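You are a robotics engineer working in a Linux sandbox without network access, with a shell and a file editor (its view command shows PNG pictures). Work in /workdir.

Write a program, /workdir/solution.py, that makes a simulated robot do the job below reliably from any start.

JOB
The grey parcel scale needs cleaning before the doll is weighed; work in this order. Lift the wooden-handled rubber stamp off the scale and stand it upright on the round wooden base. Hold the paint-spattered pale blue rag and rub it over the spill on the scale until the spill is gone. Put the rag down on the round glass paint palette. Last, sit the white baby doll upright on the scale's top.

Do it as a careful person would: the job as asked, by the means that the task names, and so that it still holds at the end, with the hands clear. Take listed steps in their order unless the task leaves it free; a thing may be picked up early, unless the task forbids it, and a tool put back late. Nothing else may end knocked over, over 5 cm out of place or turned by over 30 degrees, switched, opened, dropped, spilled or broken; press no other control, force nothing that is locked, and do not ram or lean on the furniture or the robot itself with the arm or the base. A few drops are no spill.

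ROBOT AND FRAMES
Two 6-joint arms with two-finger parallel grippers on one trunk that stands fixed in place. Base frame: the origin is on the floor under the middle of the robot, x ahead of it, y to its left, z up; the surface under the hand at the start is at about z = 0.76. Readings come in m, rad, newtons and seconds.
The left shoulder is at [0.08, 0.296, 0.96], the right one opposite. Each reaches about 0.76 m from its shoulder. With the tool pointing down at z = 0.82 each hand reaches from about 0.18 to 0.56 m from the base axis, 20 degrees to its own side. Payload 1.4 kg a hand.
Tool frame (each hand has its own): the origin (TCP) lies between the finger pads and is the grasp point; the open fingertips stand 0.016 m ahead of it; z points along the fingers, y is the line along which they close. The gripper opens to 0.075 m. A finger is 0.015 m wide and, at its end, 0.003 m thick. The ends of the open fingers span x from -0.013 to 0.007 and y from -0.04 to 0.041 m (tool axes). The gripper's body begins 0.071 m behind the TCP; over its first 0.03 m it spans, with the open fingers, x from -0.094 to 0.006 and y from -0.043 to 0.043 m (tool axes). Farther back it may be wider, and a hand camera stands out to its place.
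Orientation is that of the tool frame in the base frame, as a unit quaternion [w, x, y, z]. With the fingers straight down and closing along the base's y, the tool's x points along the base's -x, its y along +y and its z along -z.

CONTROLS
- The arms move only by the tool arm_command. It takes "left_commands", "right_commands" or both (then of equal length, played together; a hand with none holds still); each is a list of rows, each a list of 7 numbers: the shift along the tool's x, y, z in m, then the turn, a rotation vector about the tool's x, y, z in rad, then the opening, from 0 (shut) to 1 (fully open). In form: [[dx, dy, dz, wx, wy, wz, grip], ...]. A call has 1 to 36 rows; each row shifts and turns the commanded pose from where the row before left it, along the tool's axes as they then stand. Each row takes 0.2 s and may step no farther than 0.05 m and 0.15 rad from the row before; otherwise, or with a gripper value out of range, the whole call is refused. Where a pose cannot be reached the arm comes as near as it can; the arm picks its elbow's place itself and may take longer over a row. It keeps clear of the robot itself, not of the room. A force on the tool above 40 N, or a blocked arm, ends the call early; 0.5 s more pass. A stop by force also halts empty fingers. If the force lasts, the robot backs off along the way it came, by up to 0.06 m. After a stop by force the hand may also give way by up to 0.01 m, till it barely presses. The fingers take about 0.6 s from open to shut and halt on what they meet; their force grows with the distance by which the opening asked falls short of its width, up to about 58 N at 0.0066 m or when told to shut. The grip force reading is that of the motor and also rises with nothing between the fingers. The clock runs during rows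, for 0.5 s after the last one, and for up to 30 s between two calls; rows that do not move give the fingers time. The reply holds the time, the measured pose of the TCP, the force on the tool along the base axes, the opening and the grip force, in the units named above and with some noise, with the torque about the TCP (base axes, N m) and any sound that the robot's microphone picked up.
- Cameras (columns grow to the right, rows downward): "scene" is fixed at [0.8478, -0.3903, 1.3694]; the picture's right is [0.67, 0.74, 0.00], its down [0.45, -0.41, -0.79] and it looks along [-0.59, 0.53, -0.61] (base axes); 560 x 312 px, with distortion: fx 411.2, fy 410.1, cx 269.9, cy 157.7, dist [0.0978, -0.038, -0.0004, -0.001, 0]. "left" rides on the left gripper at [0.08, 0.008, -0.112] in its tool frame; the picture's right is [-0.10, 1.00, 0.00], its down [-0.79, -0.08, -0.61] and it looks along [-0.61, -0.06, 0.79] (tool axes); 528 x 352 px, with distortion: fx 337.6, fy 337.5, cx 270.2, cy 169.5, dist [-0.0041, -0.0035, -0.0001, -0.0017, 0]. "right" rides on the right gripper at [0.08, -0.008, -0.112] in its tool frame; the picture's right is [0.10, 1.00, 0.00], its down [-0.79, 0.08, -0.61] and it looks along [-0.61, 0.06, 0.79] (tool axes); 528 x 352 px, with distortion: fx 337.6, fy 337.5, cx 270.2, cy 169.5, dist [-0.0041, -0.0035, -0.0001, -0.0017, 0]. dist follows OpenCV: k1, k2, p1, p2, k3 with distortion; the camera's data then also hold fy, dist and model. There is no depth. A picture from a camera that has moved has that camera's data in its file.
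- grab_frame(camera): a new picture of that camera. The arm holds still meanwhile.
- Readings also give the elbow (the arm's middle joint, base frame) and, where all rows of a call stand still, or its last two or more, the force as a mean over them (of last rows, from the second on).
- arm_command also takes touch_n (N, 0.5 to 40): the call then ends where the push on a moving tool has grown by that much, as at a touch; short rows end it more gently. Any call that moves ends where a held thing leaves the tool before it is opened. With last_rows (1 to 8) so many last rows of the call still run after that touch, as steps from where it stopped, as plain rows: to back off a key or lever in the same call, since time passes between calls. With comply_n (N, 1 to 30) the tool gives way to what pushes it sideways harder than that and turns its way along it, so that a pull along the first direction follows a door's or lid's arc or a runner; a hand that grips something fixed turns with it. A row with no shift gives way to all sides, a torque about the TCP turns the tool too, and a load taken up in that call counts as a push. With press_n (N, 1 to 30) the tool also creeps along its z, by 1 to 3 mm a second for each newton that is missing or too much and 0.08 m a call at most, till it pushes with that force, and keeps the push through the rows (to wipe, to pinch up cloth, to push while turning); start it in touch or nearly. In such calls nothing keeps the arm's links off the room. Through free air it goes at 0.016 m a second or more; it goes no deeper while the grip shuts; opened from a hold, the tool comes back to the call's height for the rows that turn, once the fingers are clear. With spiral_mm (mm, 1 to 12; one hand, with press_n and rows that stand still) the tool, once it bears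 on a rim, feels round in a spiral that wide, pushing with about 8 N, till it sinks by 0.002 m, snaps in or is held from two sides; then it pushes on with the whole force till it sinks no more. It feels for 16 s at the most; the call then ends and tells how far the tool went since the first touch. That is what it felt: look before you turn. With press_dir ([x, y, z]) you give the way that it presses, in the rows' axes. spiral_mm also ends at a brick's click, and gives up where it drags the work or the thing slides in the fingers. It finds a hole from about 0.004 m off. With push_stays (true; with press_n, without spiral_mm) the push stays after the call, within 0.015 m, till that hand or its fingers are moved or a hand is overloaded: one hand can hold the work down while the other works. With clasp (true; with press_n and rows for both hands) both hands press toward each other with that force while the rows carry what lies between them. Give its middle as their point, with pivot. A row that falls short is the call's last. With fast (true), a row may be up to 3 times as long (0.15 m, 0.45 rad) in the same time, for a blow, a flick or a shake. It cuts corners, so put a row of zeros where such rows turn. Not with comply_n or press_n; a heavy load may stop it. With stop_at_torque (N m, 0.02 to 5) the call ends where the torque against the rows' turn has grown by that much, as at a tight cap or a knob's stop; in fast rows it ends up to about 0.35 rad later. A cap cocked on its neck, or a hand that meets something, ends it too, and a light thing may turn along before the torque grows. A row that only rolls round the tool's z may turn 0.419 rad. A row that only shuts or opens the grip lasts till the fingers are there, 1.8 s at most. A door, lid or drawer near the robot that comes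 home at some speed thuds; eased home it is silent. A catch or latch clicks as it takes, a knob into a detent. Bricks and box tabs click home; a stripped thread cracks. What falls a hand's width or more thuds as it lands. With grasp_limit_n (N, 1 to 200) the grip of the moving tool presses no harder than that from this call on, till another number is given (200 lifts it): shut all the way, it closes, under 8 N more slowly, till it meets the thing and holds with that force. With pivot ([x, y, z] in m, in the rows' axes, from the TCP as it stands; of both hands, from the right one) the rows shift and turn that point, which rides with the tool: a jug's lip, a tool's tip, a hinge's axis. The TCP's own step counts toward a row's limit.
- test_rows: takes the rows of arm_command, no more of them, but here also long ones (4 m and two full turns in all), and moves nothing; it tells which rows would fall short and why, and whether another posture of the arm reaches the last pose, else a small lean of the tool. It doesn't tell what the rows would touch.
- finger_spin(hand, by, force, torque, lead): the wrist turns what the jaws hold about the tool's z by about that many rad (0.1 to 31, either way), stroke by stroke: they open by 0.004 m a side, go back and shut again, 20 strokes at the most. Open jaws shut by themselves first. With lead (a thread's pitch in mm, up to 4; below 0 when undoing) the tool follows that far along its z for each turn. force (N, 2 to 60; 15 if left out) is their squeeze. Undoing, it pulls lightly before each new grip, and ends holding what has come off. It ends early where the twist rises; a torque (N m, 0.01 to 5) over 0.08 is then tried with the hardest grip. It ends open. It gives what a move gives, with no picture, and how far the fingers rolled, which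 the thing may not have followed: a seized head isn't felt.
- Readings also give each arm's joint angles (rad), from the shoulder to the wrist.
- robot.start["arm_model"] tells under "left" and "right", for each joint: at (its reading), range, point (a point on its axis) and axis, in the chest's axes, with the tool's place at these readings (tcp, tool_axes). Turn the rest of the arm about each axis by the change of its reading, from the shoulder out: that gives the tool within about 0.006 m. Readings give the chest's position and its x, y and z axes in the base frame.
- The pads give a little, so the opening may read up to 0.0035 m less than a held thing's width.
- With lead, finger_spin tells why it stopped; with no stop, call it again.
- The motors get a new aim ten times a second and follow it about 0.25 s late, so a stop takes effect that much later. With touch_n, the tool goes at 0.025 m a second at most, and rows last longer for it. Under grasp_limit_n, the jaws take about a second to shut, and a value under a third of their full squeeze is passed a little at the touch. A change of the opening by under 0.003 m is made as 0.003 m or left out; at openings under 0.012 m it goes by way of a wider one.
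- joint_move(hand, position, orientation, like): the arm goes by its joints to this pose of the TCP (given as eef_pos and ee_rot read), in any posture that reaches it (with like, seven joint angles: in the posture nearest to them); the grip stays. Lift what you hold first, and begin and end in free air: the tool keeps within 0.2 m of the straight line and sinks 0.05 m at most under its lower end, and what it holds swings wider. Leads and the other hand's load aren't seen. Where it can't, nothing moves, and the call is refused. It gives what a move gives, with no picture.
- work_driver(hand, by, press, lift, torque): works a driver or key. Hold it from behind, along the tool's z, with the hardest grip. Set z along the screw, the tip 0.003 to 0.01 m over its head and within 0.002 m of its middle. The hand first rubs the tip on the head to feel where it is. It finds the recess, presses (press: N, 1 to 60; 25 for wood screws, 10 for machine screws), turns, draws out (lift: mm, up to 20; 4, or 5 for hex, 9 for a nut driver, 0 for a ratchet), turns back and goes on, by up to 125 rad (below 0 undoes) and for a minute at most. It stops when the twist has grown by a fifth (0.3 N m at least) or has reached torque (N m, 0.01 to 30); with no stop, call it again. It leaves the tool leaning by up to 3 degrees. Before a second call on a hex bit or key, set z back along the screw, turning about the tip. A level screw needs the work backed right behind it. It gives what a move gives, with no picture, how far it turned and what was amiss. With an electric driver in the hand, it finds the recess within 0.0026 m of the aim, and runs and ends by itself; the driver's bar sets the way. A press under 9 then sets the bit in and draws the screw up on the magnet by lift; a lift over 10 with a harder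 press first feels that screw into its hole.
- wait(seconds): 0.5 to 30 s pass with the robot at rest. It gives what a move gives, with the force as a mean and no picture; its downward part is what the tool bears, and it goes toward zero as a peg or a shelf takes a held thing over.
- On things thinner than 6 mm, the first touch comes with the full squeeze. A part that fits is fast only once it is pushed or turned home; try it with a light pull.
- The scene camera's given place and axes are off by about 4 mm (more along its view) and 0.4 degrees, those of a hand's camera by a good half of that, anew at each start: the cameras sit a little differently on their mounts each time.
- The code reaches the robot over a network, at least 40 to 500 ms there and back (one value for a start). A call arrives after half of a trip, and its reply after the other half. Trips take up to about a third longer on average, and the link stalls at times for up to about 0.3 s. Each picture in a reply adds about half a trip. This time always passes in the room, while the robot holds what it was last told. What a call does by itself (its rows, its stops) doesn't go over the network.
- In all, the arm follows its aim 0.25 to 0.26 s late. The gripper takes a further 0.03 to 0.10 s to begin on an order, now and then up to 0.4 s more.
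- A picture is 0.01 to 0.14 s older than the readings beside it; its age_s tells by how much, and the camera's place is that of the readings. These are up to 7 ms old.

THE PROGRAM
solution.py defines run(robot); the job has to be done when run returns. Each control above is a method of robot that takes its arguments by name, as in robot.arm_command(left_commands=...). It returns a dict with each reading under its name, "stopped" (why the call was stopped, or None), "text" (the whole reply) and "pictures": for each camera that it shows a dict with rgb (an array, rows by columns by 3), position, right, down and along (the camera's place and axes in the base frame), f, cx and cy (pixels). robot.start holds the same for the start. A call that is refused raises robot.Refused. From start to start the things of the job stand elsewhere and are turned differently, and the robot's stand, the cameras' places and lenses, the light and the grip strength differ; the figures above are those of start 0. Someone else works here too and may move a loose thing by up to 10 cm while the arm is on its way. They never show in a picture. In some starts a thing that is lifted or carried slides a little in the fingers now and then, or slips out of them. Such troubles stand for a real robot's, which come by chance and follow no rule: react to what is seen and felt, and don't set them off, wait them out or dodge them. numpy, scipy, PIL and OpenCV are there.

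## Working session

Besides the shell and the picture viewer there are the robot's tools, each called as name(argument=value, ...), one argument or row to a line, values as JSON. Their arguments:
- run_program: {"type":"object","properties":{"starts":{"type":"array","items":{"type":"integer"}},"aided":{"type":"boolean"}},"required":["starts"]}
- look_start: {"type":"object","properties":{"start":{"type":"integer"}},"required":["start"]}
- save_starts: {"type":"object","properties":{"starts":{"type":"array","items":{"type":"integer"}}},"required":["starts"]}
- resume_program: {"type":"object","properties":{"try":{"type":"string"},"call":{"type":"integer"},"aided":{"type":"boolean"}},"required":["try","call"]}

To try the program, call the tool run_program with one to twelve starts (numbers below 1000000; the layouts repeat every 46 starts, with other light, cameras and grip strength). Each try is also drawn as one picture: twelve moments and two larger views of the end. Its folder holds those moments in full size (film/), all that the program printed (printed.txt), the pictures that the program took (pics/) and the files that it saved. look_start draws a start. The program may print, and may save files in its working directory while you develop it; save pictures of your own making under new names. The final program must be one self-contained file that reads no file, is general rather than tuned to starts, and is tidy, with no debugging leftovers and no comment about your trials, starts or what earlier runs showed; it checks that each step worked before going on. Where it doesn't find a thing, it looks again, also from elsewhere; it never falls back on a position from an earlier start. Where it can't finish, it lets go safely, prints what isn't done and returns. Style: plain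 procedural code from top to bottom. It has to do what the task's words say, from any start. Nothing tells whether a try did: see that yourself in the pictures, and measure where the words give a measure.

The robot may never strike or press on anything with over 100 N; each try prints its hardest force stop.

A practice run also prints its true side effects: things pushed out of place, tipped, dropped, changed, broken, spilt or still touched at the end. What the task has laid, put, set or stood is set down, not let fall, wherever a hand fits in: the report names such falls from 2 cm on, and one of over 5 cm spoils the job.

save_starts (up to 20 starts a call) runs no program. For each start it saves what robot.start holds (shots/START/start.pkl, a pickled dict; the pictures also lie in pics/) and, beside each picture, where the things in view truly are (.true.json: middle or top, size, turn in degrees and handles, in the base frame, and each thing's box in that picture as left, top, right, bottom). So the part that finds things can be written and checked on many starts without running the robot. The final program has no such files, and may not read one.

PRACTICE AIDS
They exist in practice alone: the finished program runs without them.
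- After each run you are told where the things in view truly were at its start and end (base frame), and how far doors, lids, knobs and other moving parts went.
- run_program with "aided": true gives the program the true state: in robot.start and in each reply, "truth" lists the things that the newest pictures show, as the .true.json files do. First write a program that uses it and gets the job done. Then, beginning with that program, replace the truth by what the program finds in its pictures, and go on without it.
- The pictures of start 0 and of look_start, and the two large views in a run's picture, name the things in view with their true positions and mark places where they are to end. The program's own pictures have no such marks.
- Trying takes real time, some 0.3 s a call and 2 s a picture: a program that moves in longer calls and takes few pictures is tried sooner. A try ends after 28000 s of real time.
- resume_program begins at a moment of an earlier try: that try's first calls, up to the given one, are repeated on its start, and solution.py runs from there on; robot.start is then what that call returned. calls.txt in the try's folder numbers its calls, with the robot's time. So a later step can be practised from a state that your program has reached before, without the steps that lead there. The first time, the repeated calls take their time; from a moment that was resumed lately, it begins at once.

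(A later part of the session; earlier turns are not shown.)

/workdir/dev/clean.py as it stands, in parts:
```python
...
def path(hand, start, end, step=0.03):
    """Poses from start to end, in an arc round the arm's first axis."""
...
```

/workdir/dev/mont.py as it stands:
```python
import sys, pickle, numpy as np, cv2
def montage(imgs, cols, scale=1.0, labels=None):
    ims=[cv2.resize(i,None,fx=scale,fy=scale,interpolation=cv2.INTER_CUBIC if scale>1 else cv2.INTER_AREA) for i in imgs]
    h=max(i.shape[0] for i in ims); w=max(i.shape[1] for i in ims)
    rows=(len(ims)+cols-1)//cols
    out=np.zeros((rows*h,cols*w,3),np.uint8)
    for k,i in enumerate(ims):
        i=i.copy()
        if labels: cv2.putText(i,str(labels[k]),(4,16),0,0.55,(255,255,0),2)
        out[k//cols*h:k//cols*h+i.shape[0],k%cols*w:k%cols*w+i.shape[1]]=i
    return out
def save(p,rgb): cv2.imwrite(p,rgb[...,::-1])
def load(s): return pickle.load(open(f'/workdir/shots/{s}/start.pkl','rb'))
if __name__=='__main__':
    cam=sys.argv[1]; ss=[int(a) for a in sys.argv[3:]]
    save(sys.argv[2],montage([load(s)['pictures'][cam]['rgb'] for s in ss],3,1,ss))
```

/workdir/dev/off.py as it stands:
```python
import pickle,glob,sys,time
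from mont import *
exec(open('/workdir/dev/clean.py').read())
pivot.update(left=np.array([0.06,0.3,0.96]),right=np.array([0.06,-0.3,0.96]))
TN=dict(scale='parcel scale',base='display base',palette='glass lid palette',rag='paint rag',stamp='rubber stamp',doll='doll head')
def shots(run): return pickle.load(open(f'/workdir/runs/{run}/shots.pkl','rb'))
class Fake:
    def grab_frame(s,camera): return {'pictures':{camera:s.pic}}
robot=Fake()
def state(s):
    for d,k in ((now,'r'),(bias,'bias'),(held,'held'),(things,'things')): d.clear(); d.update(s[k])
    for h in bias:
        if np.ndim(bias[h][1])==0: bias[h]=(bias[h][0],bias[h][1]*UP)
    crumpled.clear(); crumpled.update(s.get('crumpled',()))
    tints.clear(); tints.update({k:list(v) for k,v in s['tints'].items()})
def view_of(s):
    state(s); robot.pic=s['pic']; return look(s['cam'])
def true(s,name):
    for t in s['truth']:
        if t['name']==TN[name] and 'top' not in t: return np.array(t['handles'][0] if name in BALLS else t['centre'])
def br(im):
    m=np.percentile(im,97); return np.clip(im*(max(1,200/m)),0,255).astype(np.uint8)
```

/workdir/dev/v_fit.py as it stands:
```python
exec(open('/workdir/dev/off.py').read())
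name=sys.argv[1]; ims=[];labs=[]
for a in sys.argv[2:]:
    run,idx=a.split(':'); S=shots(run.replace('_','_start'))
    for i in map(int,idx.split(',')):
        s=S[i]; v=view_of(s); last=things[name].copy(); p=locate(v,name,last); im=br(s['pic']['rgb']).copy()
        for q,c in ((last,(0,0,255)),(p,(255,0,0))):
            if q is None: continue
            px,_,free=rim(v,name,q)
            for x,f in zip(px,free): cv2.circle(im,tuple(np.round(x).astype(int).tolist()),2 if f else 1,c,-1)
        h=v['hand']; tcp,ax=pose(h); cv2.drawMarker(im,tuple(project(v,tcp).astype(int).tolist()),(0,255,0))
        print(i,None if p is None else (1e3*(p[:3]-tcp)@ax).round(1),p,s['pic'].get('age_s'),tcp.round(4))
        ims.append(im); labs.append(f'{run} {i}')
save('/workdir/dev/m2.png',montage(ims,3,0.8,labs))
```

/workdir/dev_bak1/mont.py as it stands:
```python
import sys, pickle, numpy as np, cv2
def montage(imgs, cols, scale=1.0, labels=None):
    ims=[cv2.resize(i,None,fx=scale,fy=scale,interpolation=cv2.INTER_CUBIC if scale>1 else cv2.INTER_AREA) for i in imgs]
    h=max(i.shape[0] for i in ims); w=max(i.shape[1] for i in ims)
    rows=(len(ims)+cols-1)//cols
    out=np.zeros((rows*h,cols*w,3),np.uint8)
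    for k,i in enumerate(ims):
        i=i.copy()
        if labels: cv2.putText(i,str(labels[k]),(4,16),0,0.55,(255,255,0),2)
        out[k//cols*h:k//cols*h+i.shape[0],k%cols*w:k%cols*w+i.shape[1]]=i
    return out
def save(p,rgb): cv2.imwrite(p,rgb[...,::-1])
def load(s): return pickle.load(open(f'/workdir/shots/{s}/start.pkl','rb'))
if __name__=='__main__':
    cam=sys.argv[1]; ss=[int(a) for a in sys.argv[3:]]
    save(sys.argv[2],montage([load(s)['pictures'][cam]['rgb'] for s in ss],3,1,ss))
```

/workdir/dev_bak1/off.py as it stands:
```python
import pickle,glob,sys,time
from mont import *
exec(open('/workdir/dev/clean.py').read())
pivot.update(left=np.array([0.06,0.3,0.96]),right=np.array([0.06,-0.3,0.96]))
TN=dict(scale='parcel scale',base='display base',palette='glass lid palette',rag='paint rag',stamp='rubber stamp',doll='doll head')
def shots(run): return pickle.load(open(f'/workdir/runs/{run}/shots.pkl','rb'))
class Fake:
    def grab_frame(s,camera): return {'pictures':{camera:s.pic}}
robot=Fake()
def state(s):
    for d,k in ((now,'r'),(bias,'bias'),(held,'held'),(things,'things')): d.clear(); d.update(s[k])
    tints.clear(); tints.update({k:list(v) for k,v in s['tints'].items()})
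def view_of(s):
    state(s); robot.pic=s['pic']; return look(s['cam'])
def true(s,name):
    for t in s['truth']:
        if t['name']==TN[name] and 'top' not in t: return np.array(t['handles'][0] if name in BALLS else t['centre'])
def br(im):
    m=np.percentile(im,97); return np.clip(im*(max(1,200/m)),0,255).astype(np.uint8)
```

run_program(
  starts=[2300,2302,2303,2305,2307,2310],
  aided=true,
)

```text
start 2300: the program ran to its end; ended at 135 s after 91 calls; force stops 0; side effects: doll tipped; stamp tipped; doll head is still touched; rubber stamp was let fall 4 cm into its place; picture: runs/015_start2300/film.png
truly, at the start (base frame, m): rubber stamp middle [0.349, 0.114, 0.817], turned -11.0 degrees; display base top [0.501, -0.034, 0.771], turned 106.0 degrees; paint rag middle [0.253, 0.358, 0.761], its own corners [[0.143, 0.451, 0.761], [0.158, 0.254, 0.761], [0.356, 0.268, 0.761], [0.341, 0.465, 0.761]], 100% lying open; glass lid palette middle [0.493, 0.36, 0.768], turned -159.0 degrees; baby doll middle [0.23, -0.223, 0.795], turned -106.0 degrees; parcel scale pan top [0.298, 0.12, 0.778], turned -90.0 degrees; parcel scale middle [0.28, 0.12, 0.769], turned -90.0 degrees; doll left arm middle [0.257, -0.195, 0.805], turned to -0.0 degrees (shut 0.0, open 60.0); doll head middle [0.232, -0.224, 0.86], turned to -0.0 degrees (shut 0.0, open 90.0); doll left leg middle [0.267, -0.207, 0.771], turned to -0.0 degrees (shut 0.0, open 80.0); display base middle [0.501, -0.034, 0.766], turned 106.0 degrees; doll right arm middle [0.238, -0.262, 0.805], turned to -0.0 degrees (shut 0.0, open 60.0); doll right leg middle [0.253, -0.256, 0.771], turned to -0.0 degrees (shut 0.0, open 80.0); silicone finger cap middle [0.448, 0.507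, 0.767], turned 161.0 degrees; moss bag middle [0.529, 0.09, 0.77]; silicone finger cap middle [0.5, 0.523, 0.767], turned -137.0 degrees
truly, at the end (base frame, m): rubber stamp middle [0.451, 0.063, 0.776], turned 9.0 degrees; display base top [0.501, -0.034, 0.771], turned 106.0 degrees; paint rag middle [0.253, 0.358, 0.761], its own corners [[0.143, 0.451, 0.761], [0.158, 0.254, 0.761], [0.356, 0.268, 0.761], [0.341, 0.465, 0.761]], 100% lying open; glass lid palette middle [0.493, 0.36, 0.768], turned -159.0 degrees; baby doll middle [0.245, -0.007, 0.787], turned -71.0 degrees; parcel scale pan top [0.298, 0.12, 0.778], turned -90.0 degrees; silicone finger cap middle [0.448, 0.507, 0.767], turned 161.0 degrees; silicone finger cap middle [0.5, 0.523, 0.767], turned -137.0 degrees; parcel scale middle [0.28, 0.12, 0.769], turned -90.0 degrees; silicone finger cap middle [0.53, 0.601, 0.767], turned -161.0 degrees; doll head middle [0.188, -0.037, 0.795], turned to -0.5 degrees (shut 0.0, open 90.0); doll right arm middle [0.25, -0.044, 0.772], turned to 0.0 degrees (shut 0.0, open 60.0)
truly, parts that move: doll left arm turns from 0 (shut) to 60 (open) degrees: -0 at the start, -0 to -0 on the way, -0 at the end; doll head turns from 0 (shut) to 90 (open) degrees: -0 at the start, -0.5 to -0 on the way, -0.5 at the end; doll left leg turns from 0 (shut) to 80 (open) degrees: -0 at the start, -0 to -0 on the way, 0 at the end; doll right arm turns from 0 (shut) to 60 (open) degrees: -0 at the start, -0 to -0 on the way, 0 at the end; doll right leg turns from 0 (shut) to 80 (open) degrees: -0 at the start, -0 to -0 on the way, 0 at the end; glue gun trigger turns from 0 (shut) to 17 (open) degrees: -0 at the start, -0 to -0 on the way, -0 at the end; parcel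 scale tare button slides from 0 (shut) to 2 (open) mm: -0 at the start, -0 to -0 on the way, -0 at the end

start 2302: the program ran to its end; ended at 212 s after 209 calls; force stops 0; side effects: stamp tipped; stamp was dropped, not set down; rubber stamp was let fall 7 cm into its place; picture: runs/015_start2302/film.png
truly, at the start (base frame, m): rubber stamp middle [0.433, 0.107, 0.817], turned -140.0 degrees; display base top [0.647, -0.09, 0.771], turned -123.0 degrees; paint rag middle [0.353, 0.358, 0.761], its own corners [[0.243, 0.451, 0.761], [0.258, 0.254, 0.761], [0.456, 0.268, 0.761], [0.441, 0.465, 0.761]], 100% lying open; glass lid palette middle [0.585, 0.366, 0.768], turned 14.0 degrees; baby doll middle [0.287, -0.089, 0.795], turned 123.0 degrees; parcel scale pan top [0.398, 0.12, 0.778], turned -90.0 degrees; doll head middle [0.285, -0.09, 0.86], turned to -0.0 degrees (shut 0.0, open 90.0); doll right arm middle [0.253, -0.07, 0.805], turned to -0.0 degrees (shut 0.0, open 60.0); parcel scale tare button middle [0.294, 0.065, 0.779], slid to -0.0 (shut 0.0, open 0.002); doll left arm middle [0.29, -0.128, 0.805], turned to -0.0 degrees (shut 0.0, open 60.0); doll right leg middle [0.247, -0.085, 0.771], turned to -0.0 degrees (shut 0.0, open 80.0); doll left leg middle [0.275, -0.127, 0.771], turned to -0.0 degrees (shut 0.0, open 80.0); parcel scale middle [0.38, 0.12, 0.769], turned -90.0 degrees; moss bag middle [0.629, 0.09, 0.77]; silicone finger cap middle [0.548, 0.507, 0.767], turned 161.0 degrees; display base middle [0.647, -0.09, 0.766], turned -123.0 degrees
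truly, at the end (base frame, m): rubber stamp middle [0.434, -0.026, 0.776], turned -143.0 degrees; display base top [0.647, -0.09, 0.771], turned -123.0 degrees; paint rag middle [0.353, 0.358, 0.761], its own corners [[0.243, 0.451, 0.761], [0.258, 0.254, 0.761], [0.456, 0.268, 0.761], [0.441, 0.465, 0.761]], 100% lying open; glass lid palette middle [0.585, 0.366, 0.768], turned 14.0 degrees; baby doll middle [0.416, 0.127, 0.813], turned 130.0 degrees; doll right arm middle [0.38, 0.142, 0.823], turned to -0.0 degrees (shut 0.0, open 60.0); silicone finger cap middle [0.548, 0.507, 0.767], turned 161.0 degrees; doll head middle [0.415, 0.126, 0.878], turned to 0.0 degrees (shut 0.0, open 90.0); doll right leg middle [0.376, 0.127, 0.789], turned to 0.0 degrees (shut 0.0, open 80.0); parcel scale middle [0.38, 0.12, 0.769], turned -90.0 degrees; silicone finger cap middle [0.6, 0.523, 0.767], turned -137.0 degrees; parcel scale tare button middle [0.294, 0.065, 0.779], slid to -0.0 (shut 0.0, open 0.002); doll left arm middle [0.424, 0.089, 0.823], turned to -0.0 degrees (shut 0.0, open 60.0); doll left leg middle [0.409, 0.087, 0.789], turned to 0.0 degrees (shut 0.0, open 80.0)
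truly, parts that move: doll head turns from 0 (shut) to 90 (open) degrees: -0 at the start, -0 to -0 on the way, 0 at the end; doll right arm turns from 0 (shut) to 60 (open) degrees: -0 at the start, -0 to -0 on the way, -0 at the end; parcel scale tare button slides from 0 (shut) to 2 (open) mm: -0 at the start, -0 to -0 on the way, -0 at the end; doll left arm turns from 0 (shut) to 60 (open) degrees: -0 at the start, -0 to -0 on the way, -0 at the end; doll right leg turns from 0 (shut) to 80 (open) degrees: -0 at the start, -0 to 0.2 on the way, 0 at the end; doll left leg turns from 0 (shut) to 80 (open) degrees: -0 at the start, -0 to 0.2 on the way, 0 at the end

start 2303: the program ran to its end; ended at 132 s after 122 calls; force stops 0; side effects: doll tipped; stamp tipped; stamp was dropped, not set down; rubber stamp was let fall 7 cm into its place; picture: runs/015_start2303/film.png
truly, at the start (base frame, m): rubber stamp middle [0.346, 0.081, 0.817], turned 130.0 degrees; display base top [0.458, -0.197, 0.771], turned 18.0 degrees; paint rag middle [0.253, 0.308, 0.761], its own corners [[0.143, 0.401, 0.761], [0.158, 0.204, 0.761], [0.356, 0.218, 0.761], [0.341, 0.415, 0.761]], 100% lying open; glass lid palette middle [0.502, 0.33, 0.768], turned -99.0 degrees; baby doll middle [0.303, -0.243, 0.795], turned 2.0 degrees; parcel scale pan top [0.298, 0.07, 0.778], turned -90.0 degrees; doll head middle [0.303, -0.241, 0.86], turned to -0.0 degrees (shut 0.0, open 90.0); doll left arm middle [0.268, -0.226, 0.805], turned to -0.0 degrees (shut 0.0, open 60.0); doll right arm middle [0.337, -0.224, 0.805], turned to -0.0 degrees (shut 0.0, open 60.0); parcel scale middle [0.28, 0.07, 0.769], turned -90.0 degrees; silicone finger cap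 middle [0.448, 0.457, 0.767], turned 161.0 degrees; doll left leg middle [0.276, -0.213, 0.771], turned to -0.0 degrees (shut 0.0, open 80.0); doll right leg middle [0.327, -0.211, 0.771], turned to -0.0 degrees (shut 0.0, open 80.0); glue trimming middle [0.602, 0.138, 0.761], its own corners [[0.588, 0.15, 0.761], [0.603, 0.132, 0.761], [0.614, 0.13, 0.761], [0.616, 0.137, 0.761]], 100% lying open; silicone finger cap middle [0.5, 0.473, 0.767], turned -137.0 degrees; moss bag middle [0.529, 0.04, 0.77]
truly, at the end (base frame, m): rubber stamp middle [0.444, -0.018, 0.776], turned 115.0 degrees; display base top [0.458, -0.197, 0.771], turned 18.0 degrees; paint rag middle [0.253, 0.308, 0.761], its own corners [[0.143, 0.401, 0.761], [0.158, 0.204, 0.761], [0.356, 0.218, 0.761], [0.341, 0.415, 0.761]], 100% lying open; glass lid palette middle [0.502, 0.33, 0.768], turned -99.0 degrees; baby doll middle [0.411, 0.1, 0.797], turned 128.0 degrees; parcel scale pan top [0.298, 0.07, 0.778], turned -90.0 degrees; silicone finger cap middle [0.448, 0.457, 0.767], turned 161.0 degrees; silicone finger cap middle [0.5, 0.473, 0.767], turned -137.0 degrees; silicone finger cap middle [0.53, 0.551, 0.767], turned -161.0 degrees; display base middle [0.458, -0.197, 0.766], turned 18.0 degrees; glue gun trigger middle [0.563, 0.599, 0.777], turned to -0.0 degrees (shut 0.0, open 17.0); doll right arm middle [0.422, 0.112, 0.834], turned to 0.0 degrees (shut 0.0, open 60.0); doll head middle [0.449, 0.152, 0.788], turned to 0.0 degrees (shut 0.0, open 90.0); glue gun switch middle [0.573, 0.644, 0.795], slid to 0.008 (shut 0.0, open 0.008); hot glue gun middle [0.579, 0.592, 0.777], turned -30.0 degrees
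truly, parts that move: doll head turns from 0 (shut) to 90 (open) degrees: -0 at the start, -0 to 0.1 on the way, 0 at the end; doll left arm turns from 0 (shut) to 60 (open) degrees: -0 at the start, -0 to -0 on the way, -0 at the end; doll right arm turns from 0 (shut) to 60 (open) degrees: -0 at the start, -0 to -0 on the way, 0 at the end; doll left leg turns from 0 (shut) to 80 (open) degrees: -0 at the start, -0 to -0 on the way, 0 at the end; doll right leg turns from 0 (shut) to 80 (open) degrees: -0 at the start, -0 to -0 on the way, 0 at the end; parcel scale tare button slides from 0 (shut) to 2 (open) mm: -0 at the start, -0 to -0 on the way, -0 at the end; glue gun trigger turns from 0 (shut) to 17 (open) degrees: -0 at the start, -0 to -0 on the way, -0 at the end; loaded glue stick slides from 0 (shut) to 110 (open) mm: 0 at the start, 0 to 0 on the way, 0 at the end

start 2305: the program ran to its end; ended at 151 s after 148 calls; force stops 0; side effects: doll tipped; stamp tipped; stamp was dropped, not set down; rubber stamp was let fall 6 cm into its place; picture: runs/015_start2305/film.png
truly, at the start (base frame, m): rubber stamp middle [0.39, 0.117, 0.817], turned 79.0 degrees; display base top [0.568, -0.029, 0.771], turned -72.0 degrees; paint rag middle [0.303, 0.358, 0.761], its own corners [[0.193, 0.451, 0.761], [0.208, 0.254, 0.761], [0.406, 0.268, 0.761], [0.391, 0.465, 0.761]], 100% lying open; glass lid palette middle [0.527, 0.359, 0.768], turned -85.0 degrees; baby doll middle [0.365, -0.024, 0.795], turned -172.0 degrees; parcel scale pan top [0.348, 0.12, 0.778], turned -90.0 degrees; doll head middle [0.365, -0.026, 0.86], turned to 0.0 degrees (shut 0.0, open 90.0); doll right arm middle [0.333, -0.047, 0.805],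 turned to -0.0 degrees (shut 0.0, open 60.0); parcel scale tare button middle [0.244, 0.065, 0.779], slid to -0.0 (shut 0.0, open 0.002); doll left arm middle [0.402, -0.037, 0.805], turned to -0.0 degrees (shut 0.0, open 60.0); doll right leg middle [0.344, -0.058, 0.771], turned to 0.0 degrees (shut 0.0, open 80.0); doll left leg middle [0.395, -0.051, 0.771], turned to 0.0 degrees (shut 0.0, open 80.0); parcel scale middle [0.33, 0.12, 0.769], turned -90.0 degrees; display base middle [0.568, -0.029, 0.766], turned -72.0 degrees; moss bag middle [0.579, 0.09, 0.77]; silicone finger cap middle [0.498, 0.508, 0.767], turned 161.0 degrees
truly, at the end (base frame, m): rubber stamp middle [0.537, 0.021, 0.782], turned 83.0 degrees; display base top [0.57, -0.03, 0.771], turned -72.0 degrees; paint rag middle [0.303, 0.358, 0.761], its own corners [[0.193, 0.451, 0.761], [0.208, 0.254, 0.761], [0.406, 0.268, 0.761], [0.391, 0.465, 0.761]], 100% lying open; glass lid palette middle [0.527, 0.359, 0.768], turned -85.0 degrees; baby doll middle [0.334, 0.207, 0.802], turned -170.0 degrees; parcel scale pan top [0.348, 0.12, 0.778], turned -90.0 degrees; doll left arm middle [0.336, 0.226, 0.838], turned to 0.0 degrees (shut 0.0, open 60.0); doll head middle [0.353, 0.268, 0.789], turned to -0.0 degrees (shut 0.0, open 90.0); doll left leg middle [0.31, 0.199, 0.841], turned to 0.0 degrees (shut 0.0, open 80.0); doll right arm middle [0.308, 0.221, 0.775], turned to 0.0 degrees (shut 0.0, open 60.0); doll right leg middle [0.29, 0.195, 0.795], turned to 0.0 degrees (shut 0.0, open 80.0); silicone finger cap middle [0.498, 0.508, 0.767], turned 161.0 degrees; parcel scale middle [0.33, 0.12, 0.769], turned -90.0 degrees; silicone finger cap middle [0.55, 0.523, 0.767], turned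 -137.0 degrees; silicone finger cap middle [0.58, 0.601, 0.767], turned -161.0 degrees
truly, parts that move: doll head turns from 0 (shut) to 90 (open) degrees: 0 at the start, 0 to 0 on the way, -0 at the end; doll right arm turns from 0 (shut) to 60 (open) degrees: -0 at the start, -0 to -0 on the way, 0 at the end; parcel scale tare button slides from 0 (shut) to 2 (open) mm: -0 at the start, -0 to -0 on the way, -0 at the end; doll left arm turns from 0 (shut) to 60 (open) degrees: -0 at the start, -0 to -0 on the way, 0 at the end; doll right leg turns from 0 (shut) to 80 (open) degrees: 0 at the start, 0 to 0 on the way, 0 at the end; doll left leg turns from 0 (shut) to 80 (open) degrees: 0 at the start, 0 to 0 on the way, 0 at the end

start 2307: the program ran to its end; ended at 185 s after 151 calls; force stops 0; side effects: doll tipped; stamp was dropped, not set down; rubber stamp was let fall 5 cm into its place; picture: runs/015_start2307/film.png
truly, at the start (base frame, m): rubber stamp middle [0.509, 0.059, 0.817], turned 3.0 degrees; display base top [0.555, -0.183, 0.771], turned -66.0 degrees; paint rag middle [0.403, 0.308, 0.761], its own corners [[0.293, 0.401, 0.761], [0.308, 0.204, 0.761], [0.506, 0.218, 0.761], [0.491, 0.415, 0.761]], 100% lying open; glass lid palette middle [0.641, 0.302, 0.768], turned 89.0 degrees; baby doll middle [0.325, -0.243, 0.795], turned -10.0 degrees; parcel scale pan top [0.448, 0.07, 0.778], turned -90.0 degrees; doll head middle [0.325, -0.241, 0.86], turned to -0.0 degrees (shut 0.0, open 90.0); doll right arm middle [0.362, -0.231, 0.805], turned to -0.0 degrees (shut 0.0, open 60.0); doll left arm middle [0.294, -0.219, 0.805], turned to -0.0 degrees (shut 0.0, open 60.0); doll right leg middle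 [0.356, -0.217, 0.771], turned to -0.0 degrees (shut 0.0, open 80.0); doll left leg middle [0.305, -0.208, 0.771], turned to -0.0 degrees (shut 0.0, open 80.0); parcel scale middle [0.43, 0.07, 0.769], turned -90.0 degrees; parcel scale tare button middle [0.344, 0.015, 0.779], slid to -0.0 (shut 0.0, open 0.002); display base middle [0.555, -0.183, 0.766], turned -66.0 degrees; moss bag middle [0.679, 0.04, 0.77]; silicone finger cap middle [0.598, 0.457, 0.767], turned 161.0 degrees
truly, at the end (base frame, m): rubber stamp middle [0.498, -0.117, 0.799], turned -8.0 degrees; display base top [0.557, -0.185, 0.771], turned -66.0 degrees; paint rag middle [0.403, 0.308, 0.761], its own corners [[0.293, 0.401, 0.761], [0.308, 0.204, 0.761], [0.506, 0.218, 0.761], [0.491, 0.415, 0.761]], 100% lying open; glass lid palette middle [0.641, 0.302, 0.768], turned 89.0 degrees; baby doll middle [0.389, -0.114, 0.786], turned 9.0 degrees; parcel scale pan top [0.448, 0.07, 0.778], turned -90.0 degrees; doll head middle [0.391, -0.178, 0.795], turned to 0.0 degrees (shut 0.0, open 90.0); doll left arm middle [0.352, -0.127, 0.775], turned to -0.0 degrees (shut 0.0, open 60.0); doll right arm middle [0.4, -0.119, 0.824], turned to -0.0 degrees (shut 0.0, open 60.0); doll left leg middle [0.348, -0.091, 0.787], turned to 0.0 degrees (shut 0.0, open 80.0); doll right leg middle [0.383, -0.086, 0.823], turned to 0.0 degrees (shut 0.0, open 80.0); silicone finger cap middle [0.598, 0.457, 0.767], turned 161.0 degrees
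truly, parts that move: doll head turns from 0 (shut) to 90 (open) degrees: -0 at the start, -0 to -0 on the way, 0 at the end; doll right arm turns from 0 (shut) to 60 (open) degrees: -0 at the start, -0 to -0 on the way, -0 at the end; doll left arm turns from 0 (shut) to 60 (open) degrees: -0 at the start, -0 to -0 on the way, -0 at the end; doll right leg turns from 0 (shut) to 80 (open) degrees: -0 at the start, -0 to -0 on the way, 0 at the end; doll left leg turns from 0 (shut) to 80 (open) degrees: -0 at the start, -0 to -0 on the way, 0 at the end; parcel scale tare button slides from 0 (shut) to 2 (open) mm: -0 at the start, -0 to -0 on the way, -0 at the end

start 2310: the program ran to its end; ended at 204 s after 193 calls; force stops 0; side effects: doll tipped; rubber stamp was let fall 5 cm into its place; picture: runs/015_start2310/film.png
truly, at the start (base frame, m): rubber stamp middle [0.359, 0.064, 0.817], turned 43.0 degrees; display base top [0.51, -0.117, 0.771], turned 166.0 degrees; paint rag middle [0.253, 0.308, 0.761], its own corners [[0.143, 0.401, 0.761], [0.158, 0.204, 0.761], [0.356, 0.218, 0.761], [0.341, 0.415, 0.761]], 100% lying open; glass lid palette middle [0.483, 0.3, 0.768], turned 165.0 degrees; baby doll middle [0.314, -0.293, 0.795], turned 46.0 degrees; parcel scale pan top [0.298, 0.07, 0.778], turned -90.0 degrees; parcel scale middle [0.28, 0.07, 0.769], turned -90.0 degrees; doll right arm middle [0.325, -0.255, 0.805], turned to -0.0 degrees (shut 0.0, open 60.0); doll head middle [0.313, -0.292, 0.86], turned to 0.0 degrees (shut 0.0, open 90.0); doll right leg middle [0.309, -0.253, 0.771], turned to 0.0 degrees (shut 0.0, open 80.0); doll left arm middle [0.277, -0.305, 0.805], turned to -0.0 degrees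 (shut 0.0, open 60.0); doll left leg middle [0.274, -0.29, 0.771], turned to 0.0 degrees (shut 0.0, open 80.0); display base middle [0.51, -0.117, 0.766], turned 166.0 degrees; moss bag middle [0.529, 0.04, 0.77]; silicone finger cap middle [0.448, 0.457, 0.767], turned 161.0 degrees; glue trimming middle [0.602, 0.138, 0.761], its own corners [[0.588, 0.15, 0.761], [0.603, 0.132, 0.761], [0.614, 0.13, 0.761], [0.616, 0.137, 0.761]], 100% lying open
truly, at the end (base frame, m): rubber stamp middle [0.356, -0.101, 0.799], turned 46.0 degrees; display base top [0.51, -0.117, 0.771], turned 166.0 degrees; paint rag middle [0.253, 0.308, 0.761], its own corners [[0.143, 0.401, 0.761], [0.158, 0.204, 0.761], [0.356, 0.218, 0.761], [0.341, 0.415, 0.761]], 100% lying open; glass lid palette middle [0.483, 0.3, 0.768], turned 165.0 degrees; baby doll middle [0.352, 0.081, 0.805], turned 145.0 degrees; parcel scale pan top [0.298, 0.07, 0.778], turned -90.0 degrees; silicone finger cap middle [0.448, 0.457, 0.767], turned 161.0 degrees; silicone finger cap middle [0.5, 0.473, 0.767], turned -137.0 degrees; doll head middle [0.384, 0.137, 0.811], turned to 0.0 degrees (shut 0.0, open 90.0); silicone finger cap middle [0.53, 0.551, 0.767], turned -161.0 degrees; doll right leg middle [0.305, 0.081, 0.808], turned to 0.0 degrees (shut 0.0, open 80.0); doll left arm middle [0.367, 0.08, 0.842], turned to -0.0 degrees (shut 0.0, open 60.0); doll left leg middle [0.336, 0.059, 0.843], turned to 0.5 degrees (shut 0.0, open 80.0); parcel scale middle [0.28, 0.07, 0.769], turned -90.0 degrees; glue gun trigger middle [0.563, 0.599, 0.777], turned to -0.0 degrees (shut 0.0, open 17.0); hot glue gun middle [0.579, 0.592, 0.777], turned -30.0 degrees
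truly, parts that move: doll right arm turns from 0 (shut) to 60 (open) degrees: -0 at the start, -0 to -0 on the way, -0 at the end; doll head turns from 0 (shut) to 90 (open) degrees: 0 at the start, 0 to 0 on the way, 0 at the end; doll right leg turns from 0 (shut) to 80 (open) degrees: 0 at the start, 0 to 0 on the way, 0 at the end; doll left arm turns from 0 (shut) to 60 (open) degrees: -0 at the start, -0 to -0 on the way, -0 at the end; doll left leg turns from 0 (shut) to 80 (open) degrees: 0 at the start, 0 to 0.5 on the way, 0.5 at the end; glue gun trigger turns from 0 (shut) to 17 (open) degrees: -0 at the start, -0 to -0 on the way, -0 at the end; parcel scale tare button slides from 0 (shut) to 2 (open) mm: -0 at the start, -0 to -0 on the way, -0 at the end
```

```bash
cd /workdir/runs && for d in 015*; do echo == $d; grep -E "DROP|STOP|MISS|Trace|grasp False" $d/log.txt | cut -c1-170; done; cd ../dev; cat > v_ly.py <<'EOF'
exec(open('/workdir/dev/off.py').read())
import os
ims=[];labs=[]
for name in ('stamp','doll'):
  for run in sorted(glob.glob('/workdir/runs/015*')):
    S=shots(os.path.basename(run))
    for i,s in enumerate(S):
        if s['tag']=='lying'+name and S[i-1]['tag']!=s['tag']: ims.append(br(s['pic']['rgb'])); labs.append(f"{run[-4:]} {i}")
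save('/workdir/dev/m2.png',montage(ims,3,0.8,labs))
EOF
python v_ly.py
```

```text
== 015_start2300
  70.4 DROP stamp 0 [0.509, -0.032, 0.881] ball [0.448, 0.084, 0.776] body [0.451, 0.063, 0.776] tilt 89 axis [0.141, -0.99, 0.0]
 121.5 DROP doll 0 [0.3, 0.058, 0.914] ball [0.188, -0.038, 0.796] body [0.244, -0.008, 0.788] tilt 84 axis [0.875, 0.469, -0.125]
== 015_start2302
  54.7 DROP stamp 0 [0.581, -0.039, 0.886] ball [0.568, 0.007, 0.821] body [0.568, 0.007, 0.799] tilt 0 axis [0.0, 0.0, -1.0]
  85.3 DROP stamp 1 [0.485, -0.06, 0.883] ball [0.523, -0.027, 0.821] body [0.523, -0.027, 0.799] tilt 0 axis [0.0, 0.0, -1.0]
 111.1 DROP stamp 2 [0.439, -0.096, 0.896] ball [0.42, -0.009, 0.776] body [0.434, -0.026, 0.776] tilt 89 axis [0.636, -0.772, 0.0]
 127.4  MISS doll #37 right  r [0] other 0.36 shift None err None 0.7s
 140.9 DROP doll 0 [0.406, 0.123, 0.927] ball [0.374, 0.079, 0.878] body [0.375, 0.081, 0.813] tilt 0 axis [0.015, 0.031, -0.999]
 172.2 DROP doll 1 [0.425, 0.153, 0.949] ball [0.415, 0.126, 0.878] body [0.416, 0.127, 0.813] tilt 0 axis [0.015, 0.015, -1.0]
 186.1 < grasp False tcp [0.411, 0.126, 0.877] op 0.0749 0.0 Fz -1.0 rubber stamp:[0.434, -0.026, 0.776] tilt 89 baby doll:[0.416, 0.127, 0.813] tilt 0
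 204.2 < grasp False tcp [0.411, 0.126, 0.877] op 0.0749 0.2 Fz 0.4 rubber stamp:[0.434, -0.026, 0.776] tilt 89 baby doll:[0.416, 0.127, 0.813] tilt 0
== 015_start2303
  52.2 DROP stamp 0 [0.418, -0.087, 0.87] ball [0.464, -0.009, 0.776] body [0.444, -0.018, 0.776] tilt 89 axis [-0.912, -0.41, 0.0]
  83.2 DROP doll 0 [0.309, 0.053, 0.917] ball [0.302, 0.012, 0.878] body [0.304, 0.011, 0.813] tilt 0 axis [0.031, -0.015, -0.999]
 103.3 DROP doll 1 [0.306, 0.089, 0.934] ball [0.305, 0.056, 0.878] body [0.306, 0.055, 0.813] tilt 0 axis [0.015, -0.015, -1.0]
 124.2 DROP doll 2 [0.295, 0.086, 0.961] ball [0.449, 0.152, 0.788] body [0.411, 0.1, 0.797] tilt 98 axis [-0.584, -0.8, 0.138]
== 015_start2305
  37.7  MISS stamp #9 right  r [0] other 0.47 shift None err None 0.5s
  51.3 DROP stamp 0 [0.53, 0.005, 0.883] ball [0.558, 0.019, 0.787] body [0.537, 0.021, 0.782] tilt 78 axis [-0.969, 0.092, -0.231]
  85.6 DROP doll 0 [0.354, 0.102, 0.932] ball [0.364, 0.053, 0.878] body [0.364, 0.055, 0.813] tilt 0 axis [0.0, 0.031, -1.0]
  87.8  MISS doll #25 right  r [0] other 0.44 shift None err None 0.5s
  89.2  MISS doll #26 right  r [0] other 0.48 shift None err None 0.6s
  91.1  MISS doll #27 right  r [0] other 0.43 shift None err None 0.6s
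 121.5 DROP doll 1 [0.347, 0.142, 0.939] ball [0.358, 0.086, 0.878] body [0.357, 0.088, 0.813] tilt 0 axis [-0.015, 0.031, -0.999]
 123.6  MISS doll #38 right  r [0] other 0.42 shift None err None 0.5s
 143.2 DROP doll 2 [0.338, 0.146, 0.961] ball [0.353, 0.268, 0.789] body [0.334, 0.207, 0.802] tilt 102 axis [-0.291, -0.936, 0.199]
== 015_start2307
  61.1 DROP stamp 0 [0.556, -0.156, 0.861] ball [0.531, -0.105, 0.821] body [0.531, -0.105, 0.799] tilt 0 axis [0.0, 0.0, -1.0]
  89.7 DROP stamp 1 [0.487, -0.139, 0.908] ball [0.503, -0.117, 0.821] body [0.503, -0.117, 0.799] tilt 0 axis [0.0, 0.0, -1.0]
 121.2 DROP stamp 2 [0.5, -0.141, 0.92] ball [0.506, -0.119, 0.821] body [0.506, -0.119, 0.799] tilt 0 axis [0.0, 0.0, -1.0]
 146.2 DROP stamp 3 [0.501, -0.133, 0.922] ball [0.498, -0.117, 0.821] body [0.498, -0.117, 0.799] tilt 0 axis [0.0, 0.0, -1.0]
 175.9 DROP doll 0 [0.424, -0.021, 0.918] ball [0.391, -0.178, 0.795] body [0.389, -0.114, 0.786] tilt 84 axis [-0.031, 0.99, -0.139]
== 015_start2310
   7.0 MISS scale #0 scene  r [0] other 0.41 shift None err None 1.0s
  59.0 DROP stamp 0 [0.466, -0.071, 0.874] ball [0.445, -0.013, 0.821] body [0.445, -0.013, 0.799] tilt 0 axis [0.0, 0.0, -1.0]
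  85.8 DROP stamp 1 [0.332, -0.144, 0.881] ball [0.356, -0.098, 0.821] body [0.356, -0.098, 0.799] tilt 0 axis [0.0, 0.0, -1.0]
 109.3 DROP stamp 2 [0.332, -0.142, 0.915] ball [0.352, -0.097, 0.821] body [0.352, -0.097, 0.799] tilt 0 axis [0.0, 0.0, -1.0]
 136.3 DROP stamp 3 [0.337, -0.145, 0.914] ball [0.356, -0.101, 0.821] body [0.356, -0.101, 0.799] tilt 0 axis [0.0, 0.0, -1.0]
 161.2 DROP doll 0 [0.306, -0.037, 0.915] ball [0.3, -0.061, 0.86] body [0.302, -0.061, 0.795] tilt 0 axis [0.031, 0.0, -1.0]
 166.5  MISS doll #46 right  r [0] other 0.32 shift None err None 0.6s
 166.5 < grasp False tcp [0.295, -0.076, 0.954] op 0.0746 0.1 Fz 2.8 rubber stamp:[0.356, -0.101, 0.799] tilt 0 baby doll:[0.302, -0.061, 0.795] tilt 0
 196.0 DROP doll 2 [0.297, 0.05, 0.93] ball [0.384, 0.137, 0.811] body [0.352, 0.081, 0.805] tilt 86 axis [-0.494, -0.865, -0.093]
```

View /workdir/dev/m2.png

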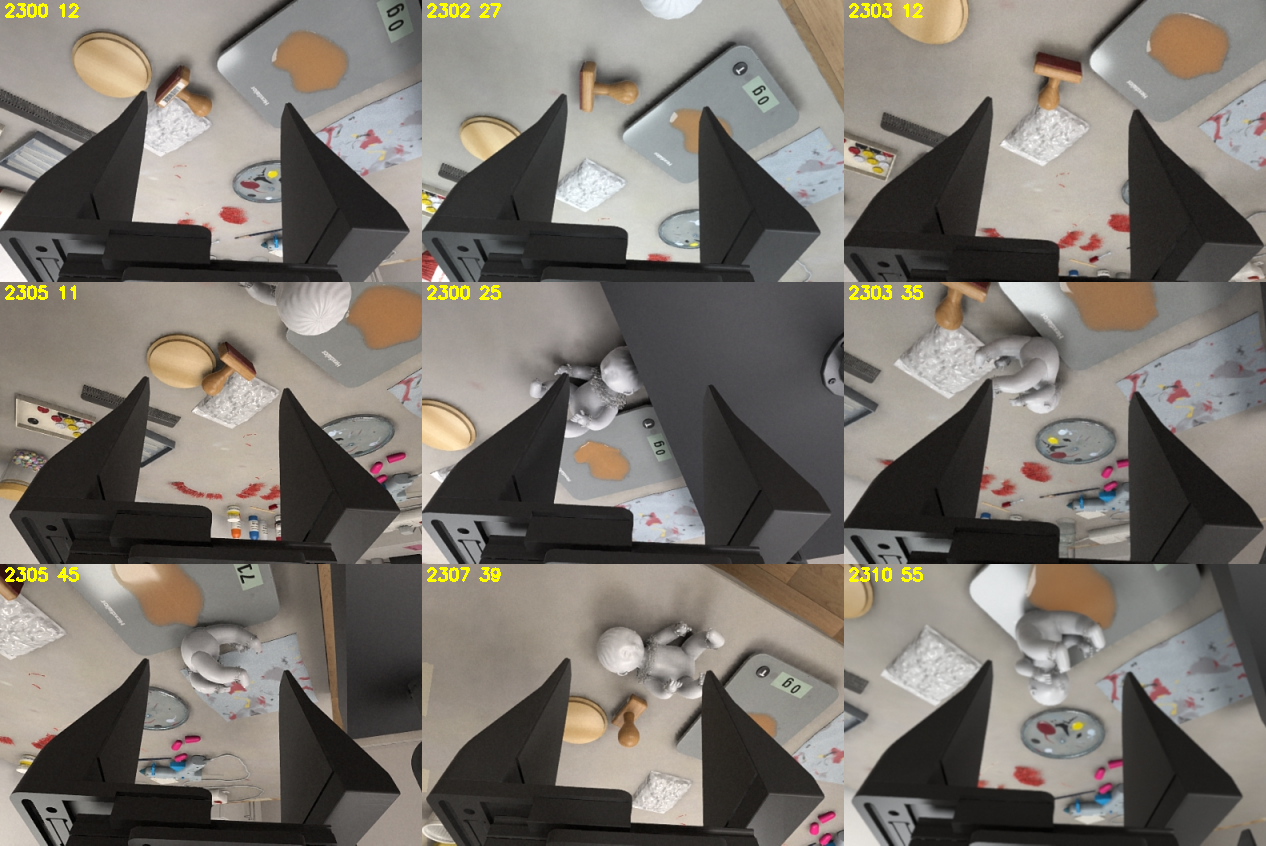

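```bash
cd /workdir/runs && sed -n '/172.2 DROP/,/END/p' 015_start2302/log.txt | grep -E "spot doll|MISS|grasp" | cut -c1-170; grep -B4 -A1 "166.5  MISS" 015_start2310/log.txt | cut -c1-170;  grep -A8 "85.6 DROP" 015_start2305/log.txt | cut -c1-170; cd ../dev; python v_fit.py doll 015_2302:56,57,58 015_2310:45,46 015_2305:25
```

```text
 174.4  spot doll #51 right [0.425, 0.129, 0.871, 0.0] r [0.78] other 0.71 shift [  0 -24  -7] err [10  3 -7] 0.6s
 174.4 > grasp right doll <(3, 3)>
 176.6  spot doll #52 right [0.418, 0.127, 0.878, 0.0] r [0.69] other None shift [-7 -1  7] err [3 1 0] 0.7s
 179.4  spot doll #53 right [0.42, 0.133, 0.879, 0.0] r [0.5] other None shift [2 5 1] err [5 7 1] 0.8s
 181.6  spot doll #54 right [0.421, 0.135, 0.877, -0.0] r [0.49] other 0.4 shift [ 2  2 -1] err [ 6  9 -1] 0.9s
 183.4  spot doll #55 right [0.412, 0.126, 0.879, -0.0] r [0.6] other 0.47 shift [-10  -9   2] err [-3  0  1] 0.8s
 186.1  spot doll #56 right [0.472, 0.179, 0.868, -0.0] r [0.52] other 0.48 shift [ 61  53 -11] err [ 57  53 -10] 0.8s
 186.1 < grasp False tcp [0.411, 0.126, 0.877] op 0.0749 0.0 Fz -1.0 rubber stamp:[0.434, -0.026, 0.776] tilt 89 baby doll:[0.416, 0.127, 0.813] tilt 0
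 192.6  spot doll #58 right [0.424, 0.129, 0.871, 0.0] r [0.76] other 0.77 shift [-48 -50   3] err [ 9  3 -7] 0.5s
 193.9  spot doll #59 right [0.424, 0.129, 0.871, 0.0] r [0.77] other 0.75 shift [1 0 0] err [ 9  3 -7] 0.4s
 193.9 > grasp right doll <(3, 3)>
 196.0  spot doll #60 right [0.417, 0.128, 0.878, -0.0] r [0.71] other None shift [-7 -1  7] err [2 2 0] 0.6s
 198.7  spot doll #61 right [0.42, 0.133, 0.88, 0.0] r [0.44] other 0.41 shift [2 5 2] err [5 7 2] 0.8s
 201.0  spot doll #62 right [0.412, 0.126, 0.879, -0.0] r [0.56] other 0.31 shift [-8 -7  0] err [-3  0  1] 0.8s
 204.2  spot doll #63 right [0.484, 0.188, 0.869, 0.0] r [0.51] other 0.37 shift [ 72  62 -11] err [69 62 -9] 0.9s
 204.2 < grasp False tcp [0.411, 0.126, 0.877] op 0.0749 0.2 Fz 0.4 rubber stamp:[0.434, -0.026, 0.776] tilt 89 baby doll:[0.416, 0.127, 0.813] tilt 0
 164.2 < find view 
 164.2 > plan_carry right doll scale
 164.2 < plan_carry (0.140,<(3, 3)>) tcp [0.253, -0.091, 0.971] op 0.0746 0.0 Fz 0.1
 164.2 > grasp right doll <(3, 3)>
 166.5  MISS doll #46 right  r [0] other 0.32 shift None err None 0.6s
 166.5 < grasp False tcp [0.295, -0.076, 0.954] op 0.0746 0.1 Fz 2.8 rubber stamp:[0.356, -0.101, 0.799] tilt 0 baby doll:[0.302, -0.061, 0.795] tilt 0
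  85.6 DROP doll 0 [0.354, 0.102, 0.932] ball [0.364, 0.053, 0.878] body [0.364, 0.055, 0.813] tilt 0 axis [0.0, 0.031, -1.0]
  85.6 > find scale right
  86.5  spot scale #24 right [0.331, 0.121, 0.778, 0.002] r [0.67] other 0.25 shift [ 0  0 -1] err [1 1 9] 0.4s
  86.5 < find view 
  86.5 > find doll right
  87.8  MISS doll #25 right  r [0] other 0.44 shift None err None 0.5s
  89.2  MISS doll #26 right  r [0] other 0.48 shift None err None 0.6s
  91.1  MISS doll #27 right  r [0] other 0.43 shift None err None 0.6s
  93.5  spot doll #28 right [0.363, 0.07, 0.87, 0.0] r [0.82] other 0.49 shift [  9 -32  11] err [-1 17 -8] 0.6s
56 [-56.  -12.9  58.4] [ 4.72345358e-01  1.78851523e-01  8.68100864e-01 -3.04777977e-21] 0.024 [0.4105 0.1257 0.8765]
57 [-154.7  -20.9  112.8] [ 4.08937972e-01  1.12631842e-01  8.84317227e-01 -2.88057287e-22] 0.036 [ 0.2866 -0.0075  0.9721]
58 [-100.4    1.3  150.3] [4.23855131e-01 1.28920375e-01 8.71245127e-01 2.72815640e-25] 0.028 [0.3321 0.0204 0.9829]
45 [-55.9 -26.1 116.4] [ 3.08971544e-01 -6.75148569e-02  8.54163538e-01  4.24231009e-21] 0.111 [ 0.2531 -0.0907  0.9712]
46 None None 0.088 [ 0.295  -0.0763  0.9539]
25 None None 0.099 [ 0.2711 -0.0061  0.9763]
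```

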